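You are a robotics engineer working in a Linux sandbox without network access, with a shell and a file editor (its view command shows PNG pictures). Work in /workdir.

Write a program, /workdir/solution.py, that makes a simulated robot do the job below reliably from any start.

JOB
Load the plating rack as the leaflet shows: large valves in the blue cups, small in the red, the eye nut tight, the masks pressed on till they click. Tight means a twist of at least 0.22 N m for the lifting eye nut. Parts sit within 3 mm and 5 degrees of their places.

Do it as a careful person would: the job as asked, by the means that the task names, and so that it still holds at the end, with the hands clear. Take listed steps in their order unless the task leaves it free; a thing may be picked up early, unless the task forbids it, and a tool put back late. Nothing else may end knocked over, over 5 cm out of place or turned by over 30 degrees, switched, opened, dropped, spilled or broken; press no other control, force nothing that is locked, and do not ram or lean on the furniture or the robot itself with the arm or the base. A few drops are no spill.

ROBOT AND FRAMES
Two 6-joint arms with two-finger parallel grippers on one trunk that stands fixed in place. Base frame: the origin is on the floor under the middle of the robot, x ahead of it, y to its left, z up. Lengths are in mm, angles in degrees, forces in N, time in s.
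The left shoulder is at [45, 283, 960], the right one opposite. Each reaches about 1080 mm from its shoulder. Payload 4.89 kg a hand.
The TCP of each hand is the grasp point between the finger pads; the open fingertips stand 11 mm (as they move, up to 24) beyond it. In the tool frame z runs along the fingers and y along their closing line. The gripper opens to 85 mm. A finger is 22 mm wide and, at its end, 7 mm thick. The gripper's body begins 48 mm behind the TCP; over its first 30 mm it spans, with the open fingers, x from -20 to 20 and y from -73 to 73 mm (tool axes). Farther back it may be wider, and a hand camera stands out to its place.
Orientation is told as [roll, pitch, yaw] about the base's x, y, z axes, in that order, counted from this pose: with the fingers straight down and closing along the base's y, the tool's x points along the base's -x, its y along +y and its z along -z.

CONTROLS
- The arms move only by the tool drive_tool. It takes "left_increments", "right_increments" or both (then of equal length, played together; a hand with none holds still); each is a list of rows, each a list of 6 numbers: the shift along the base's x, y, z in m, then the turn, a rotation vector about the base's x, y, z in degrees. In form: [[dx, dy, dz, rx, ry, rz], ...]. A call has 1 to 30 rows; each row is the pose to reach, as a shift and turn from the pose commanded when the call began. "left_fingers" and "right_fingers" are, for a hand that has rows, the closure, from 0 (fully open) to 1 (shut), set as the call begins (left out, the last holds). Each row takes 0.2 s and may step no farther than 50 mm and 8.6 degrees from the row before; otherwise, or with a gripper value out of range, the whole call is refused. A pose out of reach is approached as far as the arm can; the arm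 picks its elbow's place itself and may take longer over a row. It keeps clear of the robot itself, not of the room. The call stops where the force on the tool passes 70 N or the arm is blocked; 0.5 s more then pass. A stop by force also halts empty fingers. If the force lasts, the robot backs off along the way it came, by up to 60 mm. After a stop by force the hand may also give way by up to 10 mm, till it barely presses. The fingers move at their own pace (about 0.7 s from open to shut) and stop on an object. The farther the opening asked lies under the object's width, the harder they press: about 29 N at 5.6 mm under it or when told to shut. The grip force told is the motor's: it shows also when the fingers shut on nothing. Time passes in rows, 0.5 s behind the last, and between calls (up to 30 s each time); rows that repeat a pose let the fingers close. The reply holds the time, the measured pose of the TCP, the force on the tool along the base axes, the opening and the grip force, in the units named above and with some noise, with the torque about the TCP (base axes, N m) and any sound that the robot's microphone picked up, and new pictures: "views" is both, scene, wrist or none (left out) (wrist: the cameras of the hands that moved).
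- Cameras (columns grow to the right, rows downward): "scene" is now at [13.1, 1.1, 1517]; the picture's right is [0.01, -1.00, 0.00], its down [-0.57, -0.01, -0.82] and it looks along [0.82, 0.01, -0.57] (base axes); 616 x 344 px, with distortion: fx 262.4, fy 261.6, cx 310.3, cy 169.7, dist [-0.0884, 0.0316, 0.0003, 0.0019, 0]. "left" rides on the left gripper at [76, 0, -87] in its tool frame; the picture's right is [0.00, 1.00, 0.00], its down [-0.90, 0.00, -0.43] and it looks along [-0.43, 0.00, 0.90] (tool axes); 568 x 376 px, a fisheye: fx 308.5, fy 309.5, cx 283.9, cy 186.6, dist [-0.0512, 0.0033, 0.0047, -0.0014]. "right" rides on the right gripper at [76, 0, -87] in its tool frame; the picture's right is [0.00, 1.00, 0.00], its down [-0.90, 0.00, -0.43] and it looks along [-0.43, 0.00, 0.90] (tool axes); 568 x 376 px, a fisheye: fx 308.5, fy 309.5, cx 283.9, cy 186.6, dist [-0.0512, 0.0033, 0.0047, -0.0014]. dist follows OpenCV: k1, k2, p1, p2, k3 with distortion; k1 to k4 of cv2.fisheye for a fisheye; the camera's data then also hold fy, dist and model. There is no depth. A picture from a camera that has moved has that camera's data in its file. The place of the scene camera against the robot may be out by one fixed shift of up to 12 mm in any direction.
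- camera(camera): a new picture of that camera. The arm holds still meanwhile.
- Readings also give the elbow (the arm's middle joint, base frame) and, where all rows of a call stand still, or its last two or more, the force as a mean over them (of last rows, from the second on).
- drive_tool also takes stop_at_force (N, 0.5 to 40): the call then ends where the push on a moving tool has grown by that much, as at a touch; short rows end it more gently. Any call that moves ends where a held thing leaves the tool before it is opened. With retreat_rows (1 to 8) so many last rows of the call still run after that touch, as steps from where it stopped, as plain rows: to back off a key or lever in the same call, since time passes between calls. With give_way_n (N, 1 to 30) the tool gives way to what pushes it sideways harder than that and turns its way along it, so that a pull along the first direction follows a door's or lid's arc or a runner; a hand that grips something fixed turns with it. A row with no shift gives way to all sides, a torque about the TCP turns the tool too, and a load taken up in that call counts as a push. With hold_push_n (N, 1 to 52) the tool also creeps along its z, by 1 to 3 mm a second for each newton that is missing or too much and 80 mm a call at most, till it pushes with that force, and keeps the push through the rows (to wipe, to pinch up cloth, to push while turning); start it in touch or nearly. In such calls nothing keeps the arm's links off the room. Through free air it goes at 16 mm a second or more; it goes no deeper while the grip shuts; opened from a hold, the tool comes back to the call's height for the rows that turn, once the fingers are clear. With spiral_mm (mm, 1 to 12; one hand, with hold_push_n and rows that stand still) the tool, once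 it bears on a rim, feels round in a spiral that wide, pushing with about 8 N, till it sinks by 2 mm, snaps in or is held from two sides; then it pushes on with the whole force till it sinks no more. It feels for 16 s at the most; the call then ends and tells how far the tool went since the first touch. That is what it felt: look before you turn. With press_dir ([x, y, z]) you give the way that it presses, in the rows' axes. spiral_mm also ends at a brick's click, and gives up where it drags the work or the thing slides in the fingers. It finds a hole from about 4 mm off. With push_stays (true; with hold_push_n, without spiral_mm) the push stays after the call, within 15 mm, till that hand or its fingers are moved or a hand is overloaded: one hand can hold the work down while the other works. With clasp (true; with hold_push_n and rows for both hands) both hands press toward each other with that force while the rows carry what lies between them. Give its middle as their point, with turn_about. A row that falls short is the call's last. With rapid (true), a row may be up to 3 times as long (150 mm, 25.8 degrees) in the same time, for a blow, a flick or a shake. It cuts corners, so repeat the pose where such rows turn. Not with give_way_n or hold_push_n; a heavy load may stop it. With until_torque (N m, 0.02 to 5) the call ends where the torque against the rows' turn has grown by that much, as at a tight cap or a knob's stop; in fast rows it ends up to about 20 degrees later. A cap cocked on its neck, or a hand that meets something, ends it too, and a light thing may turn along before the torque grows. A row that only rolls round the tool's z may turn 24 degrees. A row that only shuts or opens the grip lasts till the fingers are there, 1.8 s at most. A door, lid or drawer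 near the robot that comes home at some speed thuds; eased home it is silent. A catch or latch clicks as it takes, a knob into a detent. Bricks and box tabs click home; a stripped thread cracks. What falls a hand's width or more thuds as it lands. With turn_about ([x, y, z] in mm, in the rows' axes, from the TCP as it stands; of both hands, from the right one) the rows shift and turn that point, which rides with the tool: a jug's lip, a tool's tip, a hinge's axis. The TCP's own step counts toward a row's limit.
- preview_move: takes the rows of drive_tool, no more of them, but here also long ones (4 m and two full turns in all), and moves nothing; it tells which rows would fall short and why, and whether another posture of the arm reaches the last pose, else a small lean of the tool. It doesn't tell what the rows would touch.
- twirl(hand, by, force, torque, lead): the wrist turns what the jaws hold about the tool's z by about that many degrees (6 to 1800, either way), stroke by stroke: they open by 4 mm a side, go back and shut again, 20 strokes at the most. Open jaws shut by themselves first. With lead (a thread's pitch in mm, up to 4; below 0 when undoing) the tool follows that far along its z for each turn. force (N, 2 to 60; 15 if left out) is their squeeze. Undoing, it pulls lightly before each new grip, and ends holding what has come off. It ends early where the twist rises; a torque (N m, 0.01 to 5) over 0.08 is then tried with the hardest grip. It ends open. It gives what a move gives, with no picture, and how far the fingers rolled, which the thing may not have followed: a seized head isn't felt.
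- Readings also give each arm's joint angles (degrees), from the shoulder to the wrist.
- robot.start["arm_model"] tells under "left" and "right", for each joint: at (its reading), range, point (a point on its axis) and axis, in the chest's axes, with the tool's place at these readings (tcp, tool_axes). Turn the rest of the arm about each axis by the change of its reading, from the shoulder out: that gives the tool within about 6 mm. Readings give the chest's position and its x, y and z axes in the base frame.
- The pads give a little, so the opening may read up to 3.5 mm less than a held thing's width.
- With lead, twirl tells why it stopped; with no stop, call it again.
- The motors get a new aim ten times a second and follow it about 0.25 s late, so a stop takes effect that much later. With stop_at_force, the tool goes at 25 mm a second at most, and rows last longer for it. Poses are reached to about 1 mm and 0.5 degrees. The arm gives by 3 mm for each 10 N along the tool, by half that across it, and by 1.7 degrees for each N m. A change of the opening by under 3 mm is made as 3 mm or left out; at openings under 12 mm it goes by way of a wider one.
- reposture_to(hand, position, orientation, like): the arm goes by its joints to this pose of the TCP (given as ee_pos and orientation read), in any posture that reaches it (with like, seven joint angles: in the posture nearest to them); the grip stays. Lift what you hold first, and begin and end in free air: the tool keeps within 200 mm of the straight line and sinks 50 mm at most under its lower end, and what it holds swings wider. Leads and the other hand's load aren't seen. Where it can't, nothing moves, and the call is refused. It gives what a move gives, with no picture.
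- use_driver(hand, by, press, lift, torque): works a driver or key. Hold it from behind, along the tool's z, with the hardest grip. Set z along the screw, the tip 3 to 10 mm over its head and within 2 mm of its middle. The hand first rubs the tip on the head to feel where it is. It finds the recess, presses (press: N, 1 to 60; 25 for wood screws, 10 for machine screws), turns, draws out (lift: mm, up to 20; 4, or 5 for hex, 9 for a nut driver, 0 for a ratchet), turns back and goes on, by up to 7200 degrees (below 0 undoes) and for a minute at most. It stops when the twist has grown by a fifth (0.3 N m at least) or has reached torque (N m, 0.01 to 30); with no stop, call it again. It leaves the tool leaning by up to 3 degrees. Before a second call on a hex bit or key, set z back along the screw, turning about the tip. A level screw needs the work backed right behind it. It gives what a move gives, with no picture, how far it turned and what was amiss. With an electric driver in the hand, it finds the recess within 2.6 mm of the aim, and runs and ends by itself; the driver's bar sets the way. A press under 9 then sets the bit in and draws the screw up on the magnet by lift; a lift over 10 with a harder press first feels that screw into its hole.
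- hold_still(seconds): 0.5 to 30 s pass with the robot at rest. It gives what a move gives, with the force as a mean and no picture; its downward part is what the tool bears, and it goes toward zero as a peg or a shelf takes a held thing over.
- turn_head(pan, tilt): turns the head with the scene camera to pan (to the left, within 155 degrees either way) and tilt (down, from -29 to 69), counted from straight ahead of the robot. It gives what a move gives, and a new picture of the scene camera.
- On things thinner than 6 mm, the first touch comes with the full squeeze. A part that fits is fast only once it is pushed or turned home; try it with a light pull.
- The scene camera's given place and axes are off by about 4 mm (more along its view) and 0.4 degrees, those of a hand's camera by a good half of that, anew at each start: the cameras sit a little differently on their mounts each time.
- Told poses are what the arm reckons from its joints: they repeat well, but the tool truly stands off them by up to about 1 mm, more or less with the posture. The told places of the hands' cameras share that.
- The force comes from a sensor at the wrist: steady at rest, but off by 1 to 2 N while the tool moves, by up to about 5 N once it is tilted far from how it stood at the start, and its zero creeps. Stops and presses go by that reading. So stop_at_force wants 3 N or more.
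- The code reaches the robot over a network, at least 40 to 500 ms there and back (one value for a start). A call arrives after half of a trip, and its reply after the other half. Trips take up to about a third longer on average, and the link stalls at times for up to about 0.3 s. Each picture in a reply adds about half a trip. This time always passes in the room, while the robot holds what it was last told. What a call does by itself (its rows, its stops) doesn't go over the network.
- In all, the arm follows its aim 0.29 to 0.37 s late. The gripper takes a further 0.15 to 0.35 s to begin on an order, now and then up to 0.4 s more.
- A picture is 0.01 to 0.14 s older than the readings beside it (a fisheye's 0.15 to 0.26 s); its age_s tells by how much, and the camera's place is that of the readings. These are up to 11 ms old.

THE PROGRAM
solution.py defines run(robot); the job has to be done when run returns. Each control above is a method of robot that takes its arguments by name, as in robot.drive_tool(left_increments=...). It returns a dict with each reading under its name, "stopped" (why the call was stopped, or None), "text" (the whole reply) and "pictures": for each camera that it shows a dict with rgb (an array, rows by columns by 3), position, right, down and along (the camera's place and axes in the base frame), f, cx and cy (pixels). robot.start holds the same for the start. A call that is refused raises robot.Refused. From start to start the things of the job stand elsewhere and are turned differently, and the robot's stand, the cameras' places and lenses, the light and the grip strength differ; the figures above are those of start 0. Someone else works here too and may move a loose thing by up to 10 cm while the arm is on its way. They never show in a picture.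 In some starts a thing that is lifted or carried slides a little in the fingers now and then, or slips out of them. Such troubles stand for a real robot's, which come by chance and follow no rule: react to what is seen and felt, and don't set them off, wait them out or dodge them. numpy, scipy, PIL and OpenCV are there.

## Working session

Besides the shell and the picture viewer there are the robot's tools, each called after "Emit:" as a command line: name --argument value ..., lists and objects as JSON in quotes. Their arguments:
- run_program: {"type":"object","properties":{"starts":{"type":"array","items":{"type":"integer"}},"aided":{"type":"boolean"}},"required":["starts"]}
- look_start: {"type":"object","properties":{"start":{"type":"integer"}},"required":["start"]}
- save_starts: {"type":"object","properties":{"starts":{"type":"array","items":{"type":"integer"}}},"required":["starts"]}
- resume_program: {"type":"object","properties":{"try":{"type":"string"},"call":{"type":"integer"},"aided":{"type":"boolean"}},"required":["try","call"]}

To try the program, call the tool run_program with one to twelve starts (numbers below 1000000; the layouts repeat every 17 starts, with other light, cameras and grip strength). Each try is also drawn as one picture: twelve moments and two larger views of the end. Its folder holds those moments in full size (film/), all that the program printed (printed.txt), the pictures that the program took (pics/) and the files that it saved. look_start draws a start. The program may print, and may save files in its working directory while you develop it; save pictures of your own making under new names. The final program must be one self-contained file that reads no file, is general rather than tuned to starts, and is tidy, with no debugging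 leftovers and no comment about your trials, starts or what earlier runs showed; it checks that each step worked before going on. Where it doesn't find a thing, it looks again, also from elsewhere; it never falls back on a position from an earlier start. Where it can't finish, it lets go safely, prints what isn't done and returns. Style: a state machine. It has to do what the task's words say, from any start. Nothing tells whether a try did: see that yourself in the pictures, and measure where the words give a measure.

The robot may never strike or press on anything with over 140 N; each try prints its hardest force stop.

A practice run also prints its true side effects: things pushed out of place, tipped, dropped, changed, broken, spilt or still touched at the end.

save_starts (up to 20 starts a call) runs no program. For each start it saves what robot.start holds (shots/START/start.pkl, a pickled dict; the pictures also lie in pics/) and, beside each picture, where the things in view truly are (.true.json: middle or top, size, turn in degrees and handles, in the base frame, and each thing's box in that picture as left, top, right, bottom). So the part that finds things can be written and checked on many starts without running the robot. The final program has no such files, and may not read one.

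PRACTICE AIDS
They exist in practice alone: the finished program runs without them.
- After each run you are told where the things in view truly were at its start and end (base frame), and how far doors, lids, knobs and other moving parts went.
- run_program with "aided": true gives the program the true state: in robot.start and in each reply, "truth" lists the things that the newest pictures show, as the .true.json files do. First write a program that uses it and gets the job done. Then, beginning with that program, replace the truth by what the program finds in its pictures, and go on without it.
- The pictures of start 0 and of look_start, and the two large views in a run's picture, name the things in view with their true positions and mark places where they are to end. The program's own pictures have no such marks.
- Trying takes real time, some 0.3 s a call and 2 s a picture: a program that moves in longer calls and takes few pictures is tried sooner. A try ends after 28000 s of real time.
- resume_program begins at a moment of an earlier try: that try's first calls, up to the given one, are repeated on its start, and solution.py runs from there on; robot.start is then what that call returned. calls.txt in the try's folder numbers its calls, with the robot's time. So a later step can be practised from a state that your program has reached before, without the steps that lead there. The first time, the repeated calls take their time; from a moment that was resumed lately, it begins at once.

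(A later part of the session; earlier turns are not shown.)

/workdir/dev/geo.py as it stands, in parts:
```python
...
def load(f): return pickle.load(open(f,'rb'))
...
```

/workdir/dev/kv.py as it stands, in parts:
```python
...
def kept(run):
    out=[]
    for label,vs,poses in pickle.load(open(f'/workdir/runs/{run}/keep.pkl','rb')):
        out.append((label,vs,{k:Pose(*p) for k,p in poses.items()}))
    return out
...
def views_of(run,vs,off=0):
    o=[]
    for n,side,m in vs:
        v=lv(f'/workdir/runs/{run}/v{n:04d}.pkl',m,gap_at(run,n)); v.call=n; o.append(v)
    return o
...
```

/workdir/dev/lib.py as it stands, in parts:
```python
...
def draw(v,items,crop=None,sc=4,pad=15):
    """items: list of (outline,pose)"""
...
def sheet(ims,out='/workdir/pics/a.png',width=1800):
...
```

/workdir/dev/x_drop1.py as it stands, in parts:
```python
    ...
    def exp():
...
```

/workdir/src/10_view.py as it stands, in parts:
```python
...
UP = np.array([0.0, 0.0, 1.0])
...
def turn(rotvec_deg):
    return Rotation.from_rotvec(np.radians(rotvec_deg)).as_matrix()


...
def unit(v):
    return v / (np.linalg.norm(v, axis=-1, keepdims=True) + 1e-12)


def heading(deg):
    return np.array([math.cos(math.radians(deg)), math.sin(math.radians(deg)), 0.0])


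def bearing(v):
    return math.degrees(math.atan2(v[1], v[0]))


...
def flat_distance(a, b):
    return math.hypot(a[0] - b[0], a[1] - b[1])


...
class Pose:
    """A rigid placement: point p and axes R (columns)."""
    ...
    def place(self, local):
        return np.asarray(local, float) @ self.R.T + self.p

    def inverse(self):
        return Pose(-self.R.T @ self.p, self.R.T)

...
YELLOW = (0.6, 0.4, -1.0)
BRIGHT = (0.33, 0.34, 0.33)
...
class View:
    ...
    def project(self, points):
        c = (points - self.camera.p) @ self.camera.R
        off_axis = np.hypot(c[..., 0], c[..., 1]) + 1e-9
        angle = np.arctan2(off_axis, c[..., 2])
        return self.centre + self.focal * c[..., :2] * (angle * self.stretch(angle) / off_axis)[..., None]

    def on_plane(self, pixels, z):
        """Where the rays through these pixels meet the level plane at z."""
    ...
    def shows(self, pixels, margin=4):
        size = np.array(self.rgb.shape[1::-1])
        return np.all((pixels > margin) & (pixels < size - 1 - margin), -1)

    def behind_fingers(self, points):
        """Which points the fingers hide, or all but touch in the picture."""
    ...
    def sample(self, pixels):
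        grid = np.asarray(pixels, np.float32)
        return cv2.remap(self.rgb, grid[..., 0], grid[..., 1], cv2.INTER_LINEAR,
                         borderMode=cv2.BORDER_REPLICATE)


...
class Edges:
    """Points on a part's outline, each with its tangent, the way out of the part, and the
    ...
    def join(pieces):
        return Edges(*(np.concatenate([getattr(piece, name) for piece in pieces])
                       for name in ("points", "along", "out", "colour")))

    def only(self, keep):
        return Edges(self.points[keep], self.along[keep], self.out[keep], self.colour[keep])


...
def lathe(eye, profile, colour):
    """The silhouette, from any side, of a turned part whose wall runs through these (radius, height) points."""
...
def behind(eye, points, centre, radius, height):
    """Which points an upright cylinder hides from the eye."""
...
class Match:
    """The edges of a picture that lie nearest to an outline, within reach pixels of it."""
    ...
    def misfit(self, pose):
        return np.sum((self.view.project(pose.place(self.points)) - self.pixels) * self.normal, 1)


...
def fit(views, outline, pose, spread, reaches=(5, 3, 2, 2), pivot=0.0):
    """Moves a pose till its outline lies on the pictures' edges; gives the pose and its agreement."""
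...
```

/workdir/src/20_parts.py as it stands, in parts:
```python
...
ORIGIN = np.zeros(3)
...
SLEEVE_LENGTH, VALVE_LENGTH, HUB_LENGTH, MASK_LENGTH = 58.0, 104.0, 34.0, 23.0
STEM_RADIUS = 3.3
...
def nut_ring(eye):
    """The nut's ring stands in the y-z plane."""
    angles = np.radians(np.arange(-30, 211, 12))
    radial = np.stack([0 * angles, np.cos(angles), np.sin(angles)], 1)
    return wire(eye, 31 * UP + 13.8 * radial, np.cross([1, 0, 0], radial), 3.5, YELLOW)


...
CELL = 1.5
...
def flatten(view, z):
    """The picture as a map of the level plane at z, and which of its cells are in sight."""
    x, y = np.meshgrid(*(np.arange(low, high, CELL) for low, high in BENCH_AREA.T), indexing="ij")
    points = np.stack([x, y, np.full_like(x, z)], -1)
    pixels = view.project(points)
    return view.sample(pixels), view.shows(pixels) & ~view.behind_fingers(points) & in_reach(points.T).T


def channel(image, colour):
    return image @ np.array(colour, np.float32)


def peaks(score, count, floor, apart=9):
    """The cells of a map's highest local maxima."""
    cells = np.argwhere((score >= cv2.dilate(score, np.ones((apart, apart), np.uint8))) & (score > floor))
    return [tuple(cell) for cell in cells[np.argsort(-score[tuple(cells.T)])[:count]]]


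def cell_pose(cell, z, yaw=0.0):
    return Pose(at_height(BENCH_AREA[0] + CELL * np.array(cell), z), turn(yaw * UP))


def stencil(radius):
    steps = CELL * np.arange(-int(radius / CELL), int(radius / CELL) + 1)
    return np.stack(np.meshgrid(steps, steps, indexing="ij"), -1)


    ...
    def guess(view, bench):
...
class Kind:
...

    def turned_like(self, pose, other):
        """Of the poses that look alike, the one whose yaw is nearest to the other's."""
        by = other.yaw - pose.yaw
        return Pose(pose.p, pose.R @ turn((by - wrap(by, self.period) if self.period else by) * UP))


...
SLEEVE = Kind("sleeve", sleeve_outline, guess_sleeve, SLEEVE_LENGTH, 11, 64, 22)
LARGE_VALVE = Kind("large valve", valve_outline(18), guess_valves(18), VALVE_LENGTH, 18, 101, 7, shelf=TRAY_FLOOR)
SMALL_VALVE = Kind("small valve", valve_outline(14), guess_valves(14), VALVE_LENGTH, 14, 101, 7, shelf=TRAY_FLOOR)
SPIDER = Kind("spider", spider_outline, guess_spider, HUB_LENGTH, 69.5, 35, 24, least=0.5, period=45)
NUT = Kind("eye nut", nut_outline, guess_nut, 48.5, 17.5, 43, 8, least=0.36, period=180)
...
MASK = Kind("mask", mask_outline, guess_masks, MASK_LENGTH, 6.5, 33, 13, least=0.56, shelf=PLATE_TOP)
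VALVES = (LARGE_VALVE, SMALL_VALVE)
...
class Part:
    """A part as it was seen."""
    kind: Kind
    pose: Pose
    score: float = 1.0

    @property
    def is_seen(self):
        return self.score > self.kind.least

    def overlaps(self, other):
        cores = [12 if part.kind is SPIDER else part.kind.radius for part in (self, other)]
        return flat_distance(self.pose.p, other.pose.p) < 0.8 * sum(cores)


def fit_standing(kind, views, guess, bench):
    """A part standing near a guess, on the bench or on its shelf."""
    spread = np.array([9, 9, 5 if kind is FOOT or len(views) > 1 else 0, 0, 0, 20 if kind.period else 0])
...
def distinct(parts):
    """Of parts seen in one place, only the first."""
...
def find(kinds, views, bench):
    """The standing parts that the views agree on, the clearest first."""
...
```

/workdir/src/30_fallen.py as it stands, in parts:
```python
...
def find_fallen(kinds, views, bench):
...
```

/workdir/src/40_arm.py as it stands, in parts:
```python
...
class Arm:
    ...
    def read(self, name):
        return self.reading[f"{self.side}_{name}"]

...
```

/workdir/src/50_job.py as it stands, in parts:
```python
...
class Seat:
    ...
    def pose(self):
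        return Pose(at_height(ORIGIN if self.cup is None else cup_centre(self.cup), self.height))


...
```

```bash
cd /workdir && cat > dev/t14.py <<'E'
import sys,time; A=sys.argv[1:]; sys.argv=sys.argv[:1]
exec(open('/workdir/dev/kv.py').read())
def cues(q,views):
    o=FALLEN[q.kind].outline; out=[]
    for v in views:
        m=Match(v,o,q.pose,2); full=o(q.pose.inverse().place(v.camera.p))
        good=m.weight*np.exp(-(m.misfit(q.pose)/0.9)**2); h=m.points[:,2]<16
        g=channel(v.rgb,BRIGHT); top=cv2.morphologyEx(g,cv2.MORPH_TOPHAT,np.ones((7,7),np.uint8)); top=cv2.dilate(top,np.ones((3,3),np.uint8)); gm=cv2.dilate(g,np.ones((3,3),np.uint8))
        def along(im,a,b):
            px=v.project(q.pose.place(np.linspace(a,b,20)[:,None]*UP)).astype(np.float32)[None]
            return cv2.remap(im,px[...,0],px[...,1],cv2.INTER_LINEAR)[0]
        out.append([len(good)/len(full.points),good[h].sum()/max(h.sum(),8),good[~h].sum()/max((~h).sum(),8),np.percentile(along(top,20,100),25)/100,np.percentile(along(gm,20,100),50)/np.median(g),np.median(along(top,112,130))/100])
    return np.array(out)
R=[]
for run in ('018_start9','018_start14'):
  for label,vs,P in kept(run):
    if 'fallen' not in label or vs[0][1]!='left' or vs[0][0]<300: continue
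    views=views_of(run,vs)
    T={tuple(t['centre']):t for v in views for t in v.truth or [] if 'valve' in t['name'] and t['tilt']>10}
    F=find_fallen(VALVES,views,740)
    for q in F:
        mid=q.pose.place(52*UP); t=min(T.values(),key=lambda t:flat_distance(t['centre'],mid))
        R.append((run,vs[0][0],label,q.kind.name,q.pose.p,q.pose.R,q.score,mid-t['centre'],t['name'],t['tilt'],tuple(t['centre']),cues(q,views)))
pickle.dump(R,open('/tmp/cues.pk','wb'))
E
time python dev/t14.py; cat > dev/t15.py <<'E'
import pickle,numpy as np
np.set_printoptions(precision=2,suppress=True,linewidth=200)
R=pickle.load(open('/tmp/cues.pk','rb')); seen=set()
print('vis head stem top25 bright beyond')
for r in R:
    ok=np.linalg.norm(r[7])<9 and (('intake' in r[8])==('large' in r[3]))
    if ok and (r[:2],r[10]) not in seen: seen.add((r[:2],r[10])); print('T',r[0][4:],r[1],r[2][7:],r[10],round(r[6],2),r[7].round(0),*r[11])
F=[r for r in R if np.linalg.norm(r[7])>25]
key=lambda r:min(r[11][:,1].mean(),r[11][:,2].mean())*(r[11][:,0].min()>.6)
for r in sorted(F,key=key)[::-1][:22]: print('F',r[0][4:],r[1],r[2][7:],(r[4]+52*r[5][:,2]).round(0),round(r[6],2),*r[11])
E
python dev/t15.py
```

```text
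vis head stem top25 bright beyond
T start9 312 survey (846.0, 197.0, 761.0) 0.52 [ 3. -4. -3.] [1.   0.45 0.37 0.65 1.34 0.01] [1.   0.49 0.44 0.6  1.23 0.02]
T start9 312 survey (888.0, 266.0, 753.0) 0.51 [-1. -2.  0.] [1.   0.4  0.45 0.6  1.26 0.01] [1.   0.31 0.36 0.59 1.14 0.02]
T start9 316 survey (714.0, 240.0, 751.0) 0.61 [ 0. -1.  0.] [1.   0.57 0.53 0.25 1.19 0.02] [1.   0.64 0.61 0.19 1.32 0.02]
T start9 321 close (888.0, 266.0, 753.0) 0.61 [ 1. -3. -5.] [0.77 0.41 0.49 0.16 0.62 0.02] [1.   0.51 0.61 0.43 0.86 0.36]
T start9 329 close (848.0, 171.0, 761.0) 0.56 [-0. -2. -0.] [1.   0.66 0.54 0.27 0.98 0.17] [1.   0.44 0.52 0.21 0.87 0.34]
T start9 329 close (888.0, 266.0, 753.0) 0.42 [-2. -2. -1.] [1.   0.28 0.3  0.62 1.29 0.15] [1.   0.3  0.44 0.54 1.26 0.02]
T start9 329 close (846.0, 197.0, 761.0) 0.42 [ 3. -4. -6.] [1.   0.24 0.38 0.4  1.05 0.06] [1.   0.36 0.19 0.82 1.54 0.02]
T start9 337 close (848.0, 171.0, 761.0) 0.52 [-0. -3. -2.] [1.   0.54 0.45 0.39 1.12 0.48] [1.   0.68 0.45 0.28 0.88 0.18]
T start9 337 close (846.0, 197.0, 761.0) 0.5 [ 2. -3. -2.] [1.   0.33 0.36 0.52 1.22 0.01] [1.   0.35 0.39 0.71 1.2  0.01]
T start9 337 close (888.0, 266.0, 753.0) 0.47 [-1. -1.  0.] [1.   0.56 0.33 0.9  1.38 0.01] [1.   0.48 0.51 0.49 1.17 0.01]
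T start9 345 close (848.0, 171.0, 761.0) 0.55 [-1. -2.  0.] [1.   0.62 0.44 0.26 0.81 0.09] [1.   0.5  0.46 0.34 0.99 0.61]
T start9 345 close (888.0, 266.0, 753.0) 0.43 [-3. -2. -3.] [1.   0.28 0.27 0.5  1.24 0.84] [1.   0.16 0.35 0.67 1.29 0.03]
T start14 326 survey (908.0, 203.0, 748.0) 0.58 [1. 2. 1.] [1.   0.53 0.62 0.62 1.76 0.02] [1.   0.54 0.62 0.56 1.72 0.02]
T start14 326 survey (822.0, 87.0, 760.0) 0.57 [1. 3. 2.] [1.   0.36 0.72 0.06 1.02 0.05] [1.   0.36 0.62 0.14 1.35 0.03]
T start14 330 survey (822.0, 87.0, 760.0) 0.61 [ 7.  2. -4.] [1.   0.55 0.46 0.5  1.6  0.08] [0.15 0.32 0.   0.02 0.28 0.25]
T start14 330 survey (728.0, 34.0, 762.0) 0.6 [4. 2. 2.] [1.   0.2  0.1  1.09 1.87 0.11] [1.   0.47 0.17 1.04 1.76 0.11]
T start14 335 close (908.0, 203.0, 748.0) 0.65 [ 3.  6. -1.] [1.   0.36 0.54 0.1  1.34 0.02] [1.   0.4  0.8  0.45 2.14 0.03]
T start14 335 close (822.0, 87.0, 760.0) 0.63 [ 2.  2. -1.] [1.   0.71 0.67 0.85 1.86 0.02] [1.   0.57 0.62 0.73 1.83 0.02]
T start14 335 close (728.0, 34.0, 762.0) 0.6 [ 1. -1. -1.] [1.   0.6  0.48 0.34 1.22 0.02] [1.   0.43 0.55 0.84 1.66 0.13]
T start14 343 close (908.0, 203.0, 748.0) 0.61 [ 4.  4. -5.] [1.   0.37 0.76 0.19 1.88 0.01] [1.   0.5  0.6  0.67 2.26 0.01]
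T start14 343 close (728.0, 34.0, 762.0) 0.58 [ 1. -0. -3.] [1.   0.49 0.56 0.76 1.86 0.01] [1.   0.38 0.59 0.56 1.75 0.07]
T start14 343 close (822.0, 87.0, 760.0) 0.49 [ 2.  1. -5.] [1.   0.4  0.47 0.8  1.78 0.02] [1.   0.41 0.58 0.53 1.9  0.02]
T start14 351 close (822.0, 87.0, 760.0) 0.61 [1. 0. 0.] [1.   0.56 0.78 0.15 1.31 0.02] [1.   0.52 0.5  0.06 0.95 0.04]
T start14 351 close (908.0, 203.0, 748.0) 0.56 [1. 1. 1.] [1.   0.5  0.54 0.42 1.63 0.01] [1.   0.41 0.5  0.67 1.64 0.02]
T start14 351 close (728.0, 34.0, 762.0) 0.52 [2. 0. 2.] [0.87 0.21 0.24 1.11 1.76 0.02] [0.72 0.3  0.27 1.02 1.59 0.01]
F start14 326 survey [ 952. -122.  757.] 0.55 [0.94 0.53 0.54 0.57 0.94 0.  ] [1.   0.53 0.53 0.35 0.81 0.01]
F start14 326 survey [ 952. -115.  760.] 0.51 [0.94 0.55 0.57 0.67 1.   0.02] [1.   0.46 0.46 0.47 0.88 0.02]
F start14 326 survey [ 956. -146.  747.] 0.55 [0.95 0.52 0.46 0.41 0.78 1.  ] [1.   0.67 0.51 0.22 0.78 0.8 ]
F start14 335 close [875. 301. 766.] 0.52 [0.62 0.57 0.37 0.   0.26 0.  ] [1.   0.44 0.58 0.21 0.72 0.06]
F start14 326 survey [ 951. -113.  761.] 0.51 [0.9  0.49 0.64 0.66 1.   0.02] [1.   0.45 0.5  0.45 0.88 0.02]
F start9 316 survey [907. 303. 753.] 0.56 [0.68 0.35 0.36 0.11 0.34 0.06] [1.   0.58 0.66 0.35 0.7  0.1 ]
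F start14 326 survey [ 933. -130.  752.] 0.54 [0.91 0.45 0.61 0.46 0.85 0.01] [1.   0.47 0.56 0.22 0.8  0.02]
F start14 351 close [ 944. -124.  765.] 0.5 [1.   0.51 0.43 0.18 0.74 0.02] [0.79 0.69 0.47 0.14 0.78 0.03]
F start14 335 close [ 919. -122.  762.] 0.46 [1.   0.5  0.49 0.37 1.02 0.02] [1.   0.47 0.4  0.21 0.88 0.02]
F start14 335 close [884. 205. 772.] 0.51 [1.   0.46 0.54 0.51 0.84 0.27] [1.   0.42 0.66 0.4  0.85 0.14]
F start14 326 survey [ 951. -120.  757.] 0.52 [0.9  0.43 0.56 0.6  0.95 0.  ] [1.   0.46 0.55 0.39 0.79 0.01]
F start14 330 survey [783. 329. 758.] 0.48 [0.68 0.46 0.48 0.27 0.69 0.02] [1.   0.42 0.41 0.06 0.75 0.03]
F start14 335 close [ 991. -200.  742.] 0.44 [1.   0.37 0.38 0.52 1.1  0.05] [1.   0.51 0.5  0.56 1.02 0.07]
F start9 321 close [ 831. -225.  759.] 0.52 [0.63 0.31 0.44 0.37 0.85 0.07] [0.86 0.54 0.44 0.14 0.8  0.02]
F start14 326 survey [ 948. -196.  738.] 0.57 [0.65 0.52 0.41 0.   0.65 0.  ] [1.   0.43 0.45 0.29 0.81 0.08]
F start9 316 survey [ 846. -143.  758.] 0.46 [0.72 0.41 0.46 0.12 0.94 0.03] [1.   0.43 0.5  0.17 0.77 0.05]
F start14 326 survey [ 948. -160.  742.] 0.47 [1.   0.41 0.5  0.28 0.72 0.37] [1.   0.43 0.43 0.15 0.59 0.75]
F start9 321 close [870. 160. 740.] 0.57 [1.   0.59 0.57 0.59 1.07 0.18] [0.76 0.25 0.48 0.48 0.89 0.5 ]
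F start14 351 close [ 953. -118.  759.] 0.44 [1.   0.4  0.39 0.39 0.85 0.01] [1.   0.42 0.57 0.62 0.83 0.03]
F start14 330 survey [854. 165. 789.] 0.51 [1.   0.29 0.5  0.05 0.99 0.06] [0.79 0.53 0.65 0.13 1.62 0.02]
F start14 335 close [ 954. -143.  748.] 0.45 [1.   0.36 0.5  0.03 0.65 0.03] [1.   0.44 0.46 0.07 0.68 0.01]
F start9 316 survey [757. 243. 753.] 0.48 [1.   0.47 0.33 0.35 1.17 0.  ] [1.   0.47 0.48 0.1  0.95 0.01]
real	2m51.481s
user	2m48.770s
sys	0m1.737s
```

```bash
cd /workdir && cat > src/30_fallen.py <<'E'
# ---------------------------------------------------------------- parts that have fallen over

def fallen_valve_outline(radius):
    profile = ((radius, 0), (radius, 1.5), (radius - 3, 4.3), (7.5, 9), (4.5, 15), (STEM_RADIUS, 23),
               (STEM_RADIUS, VALVE_LENGTH))
    return lambda eye: lathe(eye, profile, None)


def fallen_sleeve_outline(eye):
    return lathe(eye, ((11, 0), (11, SLEEVE_LENGTH)), None)


def fallen_nut_outline(eye):
    ring, body = nut_ring(eye), lathe(eye, ((11.3, 0), (11.3, 11)), YELLOW)
    return Edges.join([ring.only(~behind(eye, ring.points, ORIGIN, 12, 13)), body])


def fallen_mask_outline(eye):
    return lathe(eye, ((6.45, 0), (6.45, 18), (5.6, 21), (3.8, MASK_LENGTH)), YELLOW)


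def yellowness(image):
    return channel(image, YELLOW)


def whiteness(image):
    return image.min(-1)


def glint(image):
    return np.minimum(cv2.morphologyEx(whiteness(image), cv2.MORPH_TOPHAT, np.ones((5, 5), np.uint8)), 90)


@dataclass(frozen=True)
class Fallen:
    """How a kind of part looks, and is pinched, when it lies on its side."""
    outline: Callable
    feature: Callable       # makes it stand out in a map,
    bar: tuple              # as a bar of this width from one height on the part to another
    rests: tuple            # how high the two ends of its axis may lie; first on the bare bench
    least: float
    holds: tuple            # each a height on the part and its width there, or its length if taken by the ends
    bite: float             # how far under the axis the fingertips reach


def fallen_valve(radius):
    return Fallen(fallen_valve_outline(radius), glint, (3, 20, VALVE_LENGTH),
                  ((radius, STEM_RADIUS), (38, 5), (radius + 2, 34)), 0.3, ((45, 7), (33, 7), (60, 7)), 6)


FALLEN = {
    LARGE_VALVE: fallen_valve(LARGE_VALVE.radius),
    SMALL_VALVE: fallen_valve(SMALL_VALVE.radius),
    SLEEVE: Fallen(fallen_sleeve_outline, whiteness, (22, 0, SLEEVE_LENGTH), ((11, 11), (19, 19)), 0.55,
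                   ((35, 22), (22, 22), (47, 22), (SLEEVE_LENGTH / 2, SLEEVE_LENGTH)), 8),
    NUT: Fallen(fallen_nut_outline, yellowness, (26, 0, NUT.height), ((13.5, 2.5), (21.5, 10.5)), 0.36,
                ((31, 35), (6, 23)), 4.5),
    MASK: Fallen(fallen_mask_outline, yellowness, (13, 0, MASK_LENGTH), ((6.5, 6.5), (15, 15)), 0.6,
                 ((16, 13), (7, 13), (MASK_LENGTH / 2, MASK_LENGTH)), 4.5),
}


def lying_pose(underside, axis):
    """The pose of a part whose axis runs this way; the ring of a nut lies flat."""
    return Pose(underside, turn(bearing(axis) * UP) @ turn([0, math.degrees(math.acos(unit(axis)[2])), 0]))


def find_bars(fallen, view, bench):
    """Where a picture shows bars like a fallen part's, as level poses whose x runs along them."""
    width, first, last = fallen.bar
    half = (last - first) / 2

    def pattern(yaw):
        along, across = (np.abs(stencil(1.4 * half + 8) @ heading(yaw + side)[:2]) for side in (0, 90))
        line = np.clip((width / 2 - across) / CELL + 0.5, 0, 1)
        inside, beyond = line * (along < half), line * (np.abs(along - 1.2 * half - 3) < 0.2 * half + 2)
        beside = (np.abs(across - width / 2 - 5) < 3) & (along < half)
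        return inside / inside.sum() - 0.5 * beyond / beyond.sum() - 0.5 * beside / beside.sum()

    level = bench + np.mean(fallen.rests[0])
    image, seen = flatten(view, level)
    yaws, feature = np.arange(0, 180, min(15, 120 / half)), fallen.feature(image)
    scores = np.array([cv2.filter2D(feature, -1, pattern(yaw)) for yaw in yaws])
    return [cell_pose(cell, level, yaws[scores[(slice(None), *cell)].argmax()])
            for cell in peaks(scores.max(0) * seen, 14, 8, 7 + 2 * int(half / 7))]


def ways_to_lie(kind, view, bar, bench):
    """The poses in which a part would show as this bar."""
    _, first, last = FALLEN[kind].bar
    half = (last - first) / 2
    for way in (1, -1):
        for shift in (-14, -7, 0, 7, 14) if kind in VALVES else (0,):
            pixels = view.project(bar.place(np.outer([shift - half, shift + half], [way, 0, 0])))
            for rest in FALLEN[kind].rests:
                start, end = (view.on_plane(pixel, bench + np.interp(height, (0, kind.height), rest))
                              for pixel, height in zip(pixels, (first, last)))
                yield lying_pose((start + end) / 2 - (first + half) * unit(end - start), end - start)


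def shine(view, pose):
    """How much brighter than the picture as a whole the streak along a valve's stem is."""
    stem = pose.place(np.linspace(20, 100, 20)[:, None] * UP)
    pixels = view.project(stem[:, None] + np.linspace(-2.5, 2.5, 7)[:, None] * pose.R[:, 1])
    return np.median(whiteness(view.sample(pixels)).max(1)) / np.median(view.rgb[::8, ::8])


def fit_fallen(kind, views, guess, bench, reaches):
    """A part lying near a guess. It scores less where it is partly unseen, rests on nothing or, as a valve, is dull."""
    sloping = 15 if kind in VALVES else 4
    pose, score = fit(views, FALLEN[kind].outline, guess, [9, 9, 5, sloping, sloping, 20], reaches, kind.height / 2)
    pose = lying_pose(pose.p, pose.R[:, 2])
    axis = pose.place(np.linspace(0, kind.height, 9)[:, None] * UP)
    score *= np.mean([view.shows(view.project(axis)) & ~view.behind_fingers(axis) for view in views])
    floor = min(axis[[0, -1], 2] - FALLEN[kind].rests[0]) - bench
    score *= np.interp(floor, (-9, -3, 9, 30), (0, 1, 1, 0.5))
    if kind in VALVES:
        score *= np.interp(np.mean([shine(view, pose) for view in views]), (0.5, 1.1), (0.3, 1))
    return Part(kind, pose, score)


def find_fallen(kind, views, bench, near=None):
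    """The fallen parts that the views agree on, the clearest first; with near, only those about that part."""
    starts = [list(ways_to_lie(kind, view, bar, bench)) for view in views for bar in find_bars(FALLEN[kind], view, bench)
              if near is None or flat_distance(bar.p, near.middle) < 60]
    found = []
    for guesses in starts + ([[near.pose]] if near else []):
        rough = sorted((fit_fallen(kind, views, guess, bench, (5,)) for guess in guesses), key=lambda part: -part.score)
        found += [fit_fallen(alike, views, part.pose, bench, (6, 4, 3, 2)) for part in rough[:3] for alike in kind.alike]
    return distinct(sorted((part for part in found if part.score > FALLEN[kind].least), key=lambda part: -part.score))
E
python - <<'E'
s=open('/workdir/src/20_parts.py').read()
s=s.replace('''    def turned_like(self, pose, other):''','''    @property
    def alike(self):
        """The kinds that it may be taken for, itself among them."""
        return VALVES if self in VALVES else (self,)

    def turned_like(self, pose, other):''')
s=s.replace('''    def overlaps(self, other):
        cores = [12 if part.kind is SPIDER else part.kind.radius for part in (self, other)]
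        return flat_distance(self.pose.p, other.pose.p) < 0.8 * sum(cores)''','''    @property
    def has_fallen(self):
        return self.pose.lean > 35

    @property
    def middle(self):
        return self.pose.place(self.kind.height / 2 * UP)

    def overlaps(self, other):
        cores = [12 if part.kind is SPIDER else part.kind.radius for part in (self, other)]
        return flat_distance(self.middle, other.middle) < 0.8 * sum(cores)''')
open('/workdir/src/20_parts.py','w').write(s)
E
cat > dev/t13.py <<'E'
import sys,time; A=sys.argv[1:]; sys.argv=sys.argv[:1]
exec(open('/workdir/dev/kv.py').read())
kind={'v':SMALL_VALVE,'V':LARGE_VALVE,'m':MASK,'s':SLEEVE,'n':NUT}[A[0]]
ims=[]
for a in A[1:]:
  run,ns=a.split(':')
  for n in map(int,ns.split(',')):
    label,vs,P=[k for k in kept(run) if n==k[1][0][0]][0]; views=views_of(run,vs)
    T={tuple(t['centre']):t for v in views for t in v.truth or [] if kind.name.split()[-1] in t['name']}
    t0=time.time(); F=find_fallen(kind,views,740); print(run,n,label,f'{time.time()-t0:.1f}s',[(c,t['tilt']) for c,t in T.items() if t['tilt']>10])
    S=find([kind],views,740) if kind not in VALVES else []
    for i,q in enumerate(F[:8]+S):
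        mid=q.middle
        t=min(T.values(),key=lambda t:flat_distance(t['centre'],mid)) if T else None
        print('  ',q.kind.name,mid.round(0),f'b{bearing(q.pose.R[:,2]):.0f} l{q.pose.lean:.0f} {q.score:.2f}',(t['name'][-13:],t['tilt'],np.round(mid-t['centre'],1)) if T and flat_distance(t['centre'],mid)<15 else '??')
        if A[0] in 'ns' and i==0 and F: ims+=[draw(v,[(FALLEN[q.kind].outline,q.pose)],None,6,8) for v in views]
if ims: sheet(ims)
E
(python dev/t13.py v 018_start9:312,316,321 018_start14:326,330 > /tmp/o1 2>&1 &
python dev/t13.py m 018_start9:147,172 018_start14:147,156 > /tmp/o2 2>&1; python dev/t13.py s 018_start9:147,156 >> /tmp/o2 2>&1;  python dev/t13.py n 018_start9:147,156 018_start14:147 016_start13:284 >> /tmp/o2 2>&1; wait); cat /tmp/o1 /tmp/o2
```

```text
018_start9 312 fallen survey 10.5s [((714.0, 240.0, 751.0), 98), ((846.0, 197.0, 761.0), 106), ((888.0, 266.0, 753.0), 96), ((848.0, 171.0, 761.0), 106)]
   small valve [887. 264. 753.] b26 l95 0.52 ('exhaust valve', 96, array([-0.6, -2.1, -0.3]))
   small valve [849. 193. 757.] b48 l107 0.52 ('exhaust valve', 106, array([ 2.8, -3.9, -3.5]))
   small valve [849. 168. 760.] b62 l111 0.47 ('exhaust valve', 106, array([ 0.5, -2.7, -0.9]))
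   large valve [ 962. -156.  765.] b-58 l107 0.39 ??
   small valve [814. 230. 763.] b-77 l106 0.38 ??
   small valve [819. 202. 762.] b94 l108 0.36 ??
   small valve [890. 143. 762.] b-165 l109 0.35 ??
018_start9 316 fallen survey 11.2s [((714.0, 240.0, 751.0), 98), ((846.0, 197.0, 761.0), 106), ((888.0, 266.0, 753.0), 96), ((848.0, 171.0, 761.0), 106)]
   small valve [745. 243. 762.] b-170 l104 0.42 ??
   small valve [710. 238. 759.] b6 l106 0.38 (' intake valve', 98, array([-3.9, -1.6,  8.4]))
   small valve [ 952. -376.  763.] b-53 l111 0.35 ??
   small valve [863. 197. 751.] b-96 l94 0.32 ??
   small valve [ 877. -186.  758.] b-47 l110 0.32 ??
   small valve [852. 168. 757.] b59 l110 0.31 ('exhaust valve', 106, array([ 3.7, -2.7, -4.5]))
   small valve [880. 218. 761.] b-142 l82 0.31 ??
   small valve [826. 216. 754.] b-71 l100 0.31 ??
018_start9 321 fallen close 11.5s [((714.0, 240.0, 751.0), 98), ((846.0, 197.0, 761.0), 106), ((888.0, 266.0, 753.0), 96), ((848.0, 171.0, 761.0), 106)]
   large valve [714. 239. 750.] b-174 l99 0.55 (' intake valve', 98, array([ 0.2, -1.1, -1. ]))
   small valve [861. 197. 754.] b-94 l95 0.38 ('exhaust valve', 106, array([14.6, -0.3, -7.5]))
   small valve [824. 191. 765.] b106 l80 0.35 ??
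   small valve [876. 218. 757.] b31 l100 0.31 ??
018_start14 326 fallen survey 11.9s [((728.0, 34.0, 762.0), 81), ((822.0, 87.0, 760.0), 109), ((908.0, 203.0, 748.0), 96)]
   small valve [910. 205. 748.] b-93 l98 0.49 ('exhaust valve', 96, array([1.9, 1.7, 0.2]))
   large valve [823.  90. 763.] b-90 l113 0.48 (' intake valve', 109, array([0.6, 3.5, 2.6]))
   small valve [893. 226. 767.] b83 l80 0.43 ??
   small valve [884. 202. 771.] b-108 l83 0.42 ??
   large valve [878. 170. 768.] b79 l86 0.35 ??
   small valve [ 951. -115.  760.] b92 l81 0.33 ??
018_start14 330 fallen survey 12.8s [((728.0, 34.0, 762.0), 81), ((822.0, 87.0, 760.0), 109), ((908.0, 203.0, 748.0), 96)]
   small valve [732.  36. 765.] b-114 l80 0.60 ('exhaust valve', 81, array([3.5, 1.7, 2.7]))
   large valve [864. 166. 781.] b94 l75 0.51 ??
   small valve [784. 136. 761.] b168 l83 0.46 ??
   small valve [885. 184. 764.] b-110 l82 0.44 ??
   small valve [881. 230. 780.] b-75 l116 0.39 ??
   small valve [755. 144. 757.] b-12 l102 0.37 ??
   small valve [724.   1. 761.] b81 l79 0.37 ??
   small valve [739. 187. 774.] b-112 l77 0.35 ??
018_start9 147 fallen survey 2.0s [((990.0, -309.0, 747.0), 90), ((851.0, -290.0, 754.0), 90)]
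   mask [ 989. -307.  748.] b125 l70 0.91 ('tip mask', 90, array([-0.5,  1.6,  1.3]))
   mask [ 852. -289.  755.] b-38 l98 0.86 ('tip mask', 90, array([1.3, 0.5, 0.5]))
   mask [ 877. -301.  747.] b-108 l85 0.80 ??
   mask [ 761. -106.  761.] b81 l112 0.76 ('tip mask', 0, array([-0.7, -3.7,  9.8]))
   mask [ 837. -148.  750.] b-122 l75 0.70 ('tip mask', 0, array([ 3.3,  6.1, -9.4]))
   mask [ 867. -149.  750.] b-128 l76 0.69 ('tip mask', 0, array([ 3.4,  5.7, -9.1]))
   mask [ 879. -190.  749.] b-136 l72 0.65 ??
   mask [ 835. -153.  760.] b0 l0 0.90 ('tip mask', 0, array([0.6, 1.4, 0.5]))
   mask [ 875. -193.  760.] b0 l0 0.89 ??
   mask [ 864. -154.  760.] b0 l0 0.86 ('tip mask', 0, array([0.1, 1.3, 0.5]))
   mask [ 875. -234.  760.] b0 l0 0.86 ??
   mask [762. -99. 752.] b0 l0 0.69 ('tip mask', 0, array([0.3, 2.7, 0.5]))
018_start9 172 fallen close 2.1s [((990.0, -309.0, 747.0), 90), ((851.0, -290.0, 754.0), 90)]
   mask [ 851. -289.  756.] b-39 l94 0.90 ('tip mask', 90, array([0.3, 0.8, 2.1]))
   mask [ 989. -308.  749.] b99 l98 0.82 ('tip mask', 90, array([-1.2,  0.6,  2.4]))
   mask [ 876. -301.  749.] b-103 l98 0.78 ??
   mask [ 880. -190.  751.] b-145 l81 0.62 ??
   mask [ 836. -149.  753.] b-119 l84 0.61 ('tip mask', 0, array([ 2.5,  5.1, -6.1]))
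   mask [ 864. -153.  760.] b0 l0 0.91 ('tip mask', 0, array([0.4, 2.3, 0.5]))
   mask [ 835. -152.  760.] b0 l0 0.84 ('tip mask', 0, array([0.7, 2.2, 0.5]))
   mask [ 876. -193.  760.] b0 l0 0.83 ??
   mask [ 876. -233.  760.] b0 l0 0.81 ??
018_start14 147 fallen survey 1.9s [((764.0, -85.0, 747.0), 90), ((846.0, -470.0, 747.0), 90), ((806.0, -253.0, 747.0), 90), ((784.0, -80.0, 747.0), 90)]
   mask [ 846. -470.  746.] b27 l84 0.92 ('tip mask', 90, array([ 0.3, -0.2, -1.3]))
   mask [ 859. -275.  756.] b-126 l91 0.89 ??
   mask [764. -84. 748.] b136 l98 0.88 ('tip mask', 90, array([-0. ,  0.9,  0.5]))
   mask [ 806. -252.  748.] b179 l100 0.87 ('tip mask', 90, array([0. , 1.1, 1.3]))
   mask [785. -80. 748.] b-53 l77 0.86 ('tip mask', 90, array([0.8, 0.2, 1.1]))
   mask [ 846. -183.  750.] b-128 l65 0.64 ('tip mask', 0, array([ 2.8,  4.3, -9. ]))
   mask [ 843. -187.  760.] b0 l0 0.80 ('tip mask', 0, array([-0.2,  0.3,  0.5]))
   mask [ 875. -276.  760.] b0 l0 0.66 ??
   mask [1048. -230.  760.] b0 l0 0.58 ??
018_start14 156 fallen close 2.0s [((764.0, -85.0, 747.0), 90), ((846.0, -470.0, 747.0), 90), ((806.0, -253.0, 747.0), 90), ((784.0, -80.0, 747.0), 90)]
   mask [ 860. -276.  754.] b-130 l88 0.89 ??
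   mask [765. -84. 747.] b141 l92 0.85 ('tip mask', 90, array([ 0.6,  0.6, -0.4]))
   mask [ 806. -252.  747.] b172 l75 0.85 ('tip mask', 90, array([-0. ,  1. ,  0.3]))
   mask [785. -79. 747.] b-49 l85 0.80 ('tip mask', 90, array([ 1.1,  0.5, -0.5]))
   mask [ 847. -190.  751.] b148 l81 0.70 ('tip mask', 0, array([ 4.4, -2.9, -8.3]))
   mask [ 878. -278.  762.] b140 l45 0.68 ??
   mask [ 843. -187.  760.] b0 l0 0.83 ('tip mask', 0, array([0. , 0.1, 0.5]))
   mask [ 875. -276.  760.] b0 l0 0.68 ??
018_start9 147 fallen survey 2.8s [((1007.0, -394.0, 751.0), 90)]
   sleeve [ 941. -188.  769.] b0 l0 0.42 ??
018_start9 156 fallen close 3.1s [((1007.0, -394.0, 751.0), 90)]
   sleeve [1008. -391.  752.] b-147 l85 0.58 ('spacer sleeve', 90, array([1.4, 2.5, 1. ]))
018_start9 147 fallen survey 2.9s []
   eye nut [ 954. -411.  749.] b-52 l104 0.72 ??
   eye nut [738. -23. 754.] b-23 l87 0.39 ??
018_start9 156 fallen close 3.0s []
   eye nut [ 952. -410.  751.] b-53 l105 0.57 ??
018_start14 147 fallen survey 3.5s []
   eye nut [1062. -212.  750.] b54 l106 0.73 ??
   eye nut [750. -23. 764.] b63 l116 0.39 ??
016_start13 284 survey 3.5s []
   eye nut [ 938. -340.  750.] b-4 l103 0.66 ??
   eye nut [744. -13. 756.] b27 l92 0.38 ??
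```

View /workdir/pics/a.png

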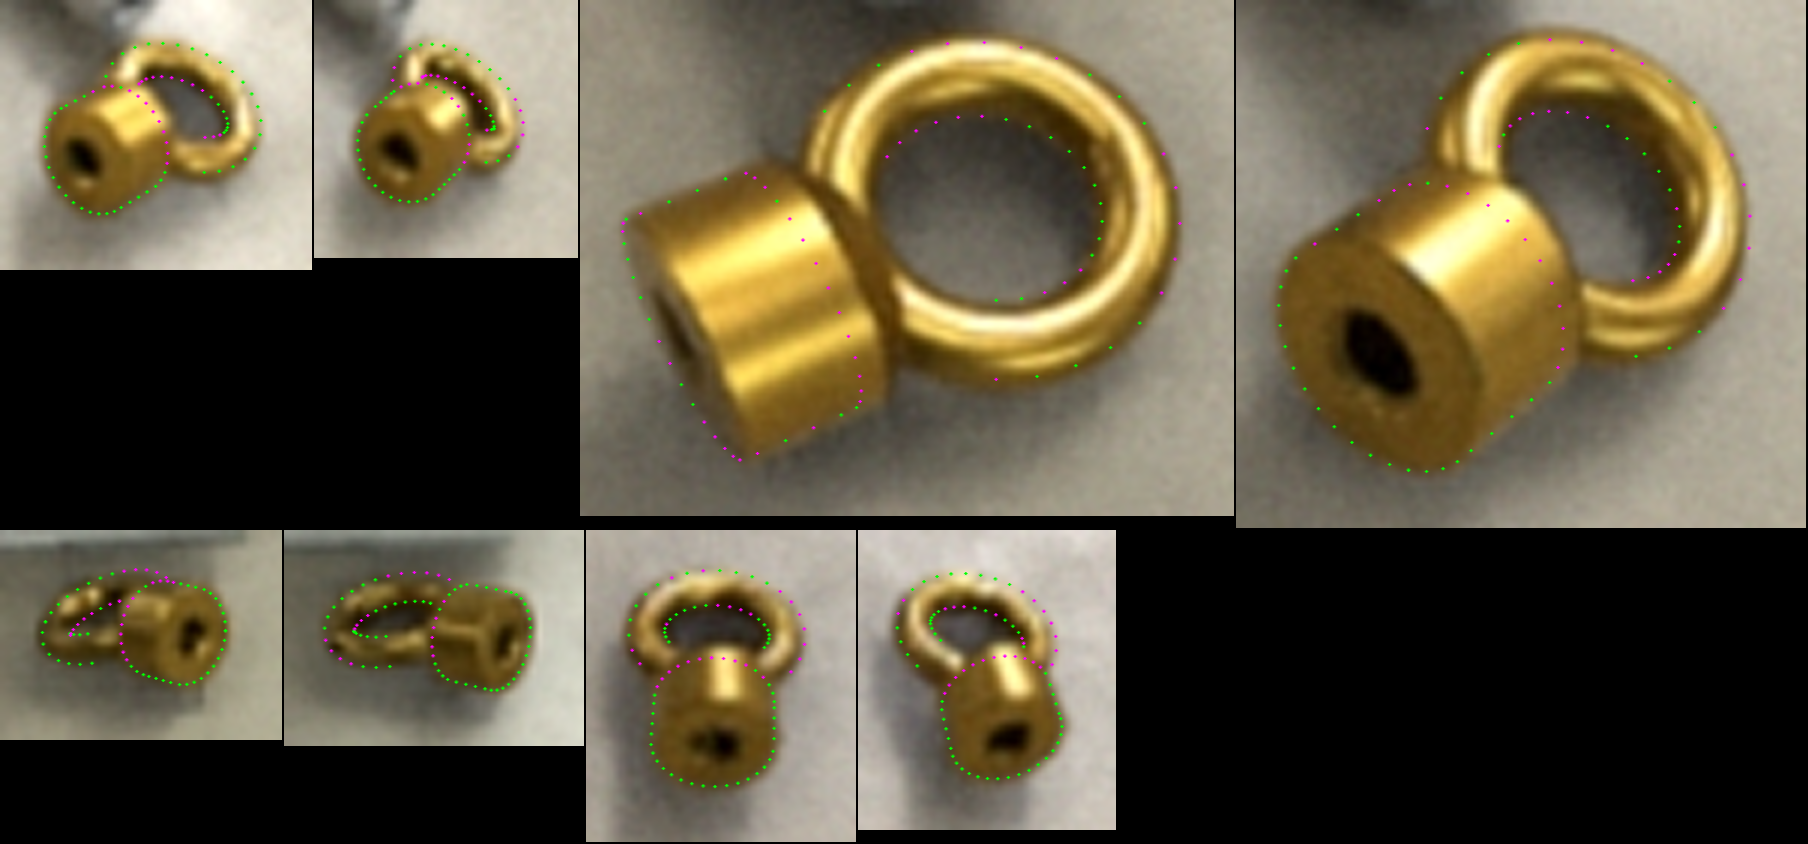

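```bash
cd /workdir && cat > dev/t16.py <<'E'
import sys,time; A=sys.argv[1:]; sys.argv=sys.argv[:1]
exec(open('/workdir/dev/kv.py').read())
def mk(k,cap): 
    def f(image):
        w=whiteness(image); K=np.ones((k,k),np.uint8)
        return np.minimum(cv2.morphologyEx(w,cv2.MORPH_CLOSE,K)-cv2.morphologyEx(w,cv2.MORPH_OPEN,K),cap)
    return f
variants={'glint':(glint,3),'co7':(mk(7,90),6),'co5':(mk(5,90),6),'co5b':(mk(5,60),6),'co5c':(mk(5,140),6)}
for run in ('018_start9','018_start14'):
  for label,vs,P in kept(run):
    if 'fallen' not in label or vs[0][1]!='left' or vs[0][0]<300: continue
    views=views_of(run,vs)
    T={tuple(t['centre']):t for v in views for t in v.truth or [] if 'valve' in t['name'] and t['tilt']>10}
    out={}
    for name,(f,w) in variants.items():
        fl=replace(FALLEN[SMALL_VALVE],feature=f,bar=(w,20,104))
        for v in views:
            B=find_bars(fl,v,740)
            for c in T:
                px=v.project(np.array(c,float))
                if not v.shows(px,25) or v.behind_fingers(np.array([c],float))[0]: continue
                g=v.on_plane(px,748.6); hit=[(i,abs(abs(l[0])-10)) for i,b in enumerate(B) for l in [b.inverse().place(g)] if abs(l[1])<4 and abs(l[0])<28]
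                out.setdefault(c,{}).setdefault(name,[]).append(f'{hit[0][0]}/{hit[0][1]:.0f}' if hit else '-')
    for c,o in out.items(): print(run[4:],vs[0][0],c,' | '.join(f"{k} {' '.join(f'{x:5}' for x in v)}" for k,v in o.items()))
E
python dev/t16.py; python - <<'E'
import sys; sys.argv=['x']
exec(open('/workdir/dev/kv.py').read())
for n in (147,156):
    label,vs,P=[k for k in kept('018_start9') if n==k[1][0][0]][0]; views=views_of('018_start9',vs)
    for v in views: print([(b.p[:2],round(b.yaw)) for b in find_bars(FALLEN[SLEEVE],v,740) if flat_distance(b.p,(1007,-394))<30])
    g=lying_pose(np.array([1007,-394,751.])-29*heading(-147),heading(-147))
    for col in (None,(0,0,1),BRIGHT):
        print(col,fit(views,lambda e:lathe(e,((11,0),(11,58)),col),g,[9,9,5,1,1,20],(6,4,3,2),29)[1])
    print(fit_fallen(SLEEVE,views,g,740,(6,4,3,2)).score)
E
```

```text
start9 312 (846.0, 197.0, 761.0) glint 0/2   0/8   | co7 -     -     | co5 -     1/7   | co5b -     1/7   | co5c -     -    
start9 312 (888.0, 266.0, 753.0) glint 1/2   2/3   | co7 12/6  2/4   | co5 5/4   2/2   | co5b 3/10  2/2   | co5c 5/4   1/2  
start9 312 (848.0, 171.0, 761.0) glint -     1/1   | co7 -     0/6   | co5 -     0/8   | co5b -     0/8   | co5c -     0/9  
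start9 316 (714.0, 240.0, 751.0) glint 0/16  1/14  | co7 3/14  -     | co5 0/14  3/10  | co5b 0/14  4/10  | co5c 0/14  3/10 
start9 316 (846.0, 197.0, 761.0) glint -     -     | co7 -     -     | co5 -     -     | co5b -     0/17  | co5c -     -    
start9 316 (888.0, 266.0, 753.0) glint -     13/13 | co7 -     -     | co5 -     -     | co5b -     -     | co5c -     -    
start9 316 (848.0, 171.0, 761.0) glint 1/4   0/7   | co7 5/4   2/9   | co5 3/7   -     | co5b 1/7   0/10  | co5c 3/7   1/4  
start9 321 (714.0, 240.0, 751.0) glint 3/4   11/3  | co7 13/14 -     | co5 3/15  -     | co5b 6/15  11/1  | co5c 3/15  -    
start9 321 (846.0, 197.0, 761.0) glint -     -     | co7 -     -     | co5 -     -     | co5b -     -     | co5c -     -    
start9 321 (888.0, 266.0, 753.0) glint 7/9   -     | co7 -     -     | co5 -     -     | co5b -     5/7   | co5c -     -    
start9 321 (848.0, 171.0, 761.0) glint 0/4   0/8   | co7 0/4   -     | co5 0/3   -     | co5b 0/3   -     | co5c 0/3   -    
start9 329 (846.0, 197.0, 761.0) glint 0/5   1/5   | co7 2/6   -     | co5 1/3   0/4   | co5b 2/3   -     | co5c 2/3   0/4  
start9 329 (888.0, 266.0, 753.0) glint 2/3   2/1   | co7 1/5   2/3   | co5 -     2/0   | co5b 0/4   2/0   | co5c -     2/0  
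start9 329 (848.0, 171.0, 761.0) glint 1/1   4/1   | co7 -     -     | co5 3/6   -     | co5b -     -     | co5c 1/9   -    
start9 337 (846.0, 197.0, 761.0) glint 1/7   0/8   | co7 0/2   -     | co5 0/0   -     | co5b 0/2   -     | co5c 0/0   -    
start9 337 (888.0, 266.0, 753.0) glint 0/2   2/10  | co7 1/0   3/5   | co5 1/1   2/6   | co5b 1/1   0/6   | co5c 1/1   3/6  
start9 337 (848.0, 171.0, 761.0) glint 2/2   1/8   | co7 -     -     | co5 -     -     | co5b -     -     | co5c -     -    
start9 345 (846.0, 197.0, 761.0) glint 3/2   0/1   | co7 5/7   0/4   | co5 -     0/3   | co5b -     0/3   | co5c -     0/3  
start9 345 (888.0, 266.0, 753.0) glint 2/2   1/4   | co7 2/6   1/3   | co5 0/4   1/3   | co5b 0/4   1/3   | co5c 0/6   1/3  
start9 345 (848.0, 171.0, 761.0) glint 0/5   2/4   | co7 4/6   -     | co5 2/5   -     | co5b 2/5   -     | co5c 1/5   -    
start14 326 (822.0, 87.0, 760.0) glint -     1/7   | co7 -     4/5   | co5 -     1/8   | co5b -     1/8   | co5c -     1/10 
start14 326 (908.0, 203.0, 748.0) glint 3/11  0/7   | co7 0/9   1/9   | co5 1/7   0/7   | co5b 1/9   0/7   | co5c 1/7   0/7  
start14 330 (728.0, 34.0, 762.0) glint -     -     | co7 -     -     | co5 -     -     | co5b -     -     | co5c -     -    
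start14 330 (822.0, 87.0, 760.0) glint 9/6   | co7 4/7   | co5 0/7   | co5b 0/7   | co5c 1/7  
start14 330 (908.0, 203.0, 748.0) glint -     1/0   | co7 -     -     | co5 -     -     | co5b -     -     | co5c -     -    
start14 335 (728.0, 34.0, 762.0) glint 0/9   0/8   | co7 -     3/6   | co5 0/5   1/6   | co5b 2/5   3/6   | co5c 0/5   0/6  
start14 335 (822.0, 87.0, 760.0) glint 1/2   5/4   | co7 4/1   2/5   | co5 1/7   0/5   | co5b 0/1   0/5   | co5c 2/7   1/5  
start14 335 (908.0, 203.0, 748.0) glint -     2/10  | co7 8/1   1/4   | co5 3/1   2/2   | co5b 3/1   1/2   | co5c 6/1   2/2  
start14 343 (728.0, 34.0, 762.0) glint 0/4   0/11  | co7 0/4   4/3   | co5 0/4   3/3   | co5b 0/4   3/3   | co5c 0/4   3/3  
start14 343 (822.0, 87.0, 760.0) glint 3/7   3/9   | co7 1/7   1/10  | co5 1/7   0/10  | co5b 1/7   0/10  | co5c 3/7   0/10 
start14 343 (908.0, 203.0, 748.0) glint 2/11  2/12  | co7 2/13  2/7   | co5 3/14  1/7   | co5b 3/14  1/7   | co5c 2/14  1/7  
start14 351 (822.0, 87.0, 760.0) glint 5/8   -     | co7 5/5   -     | co5 3/5   -     | co5b 2/5   -     | co5c 4/4   -    
start14 351 (908.0, 203.0, 748.0) glint 2/7   1/10  | co7 6/5   1/4   | co5 1/5   2/4   | co5b 1/7   0/8   | co5c 1/5   2/4  
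[(array([1018.5, -395.5]), 17)]
[(array([1000.5, -409. ]), 8)]
None 0.7237961234377198
(0, 0, 1) 0.5456495235619655
(0.33, 0.34, 0.33) 0.5393266596591617
0.7389954819663053
[(array([1014., -391.]), 29)]
[(array([1017., -397.]), 17), (array([1036.5, -394. ]), 161), (array([1008., -421.]), 120)]
None 0.8036457617221107
(0, 0, 1) 0.6728764951436439
(0.33, 0.34, 0.33) 0.6565431042477732
0.8054003181527707
```

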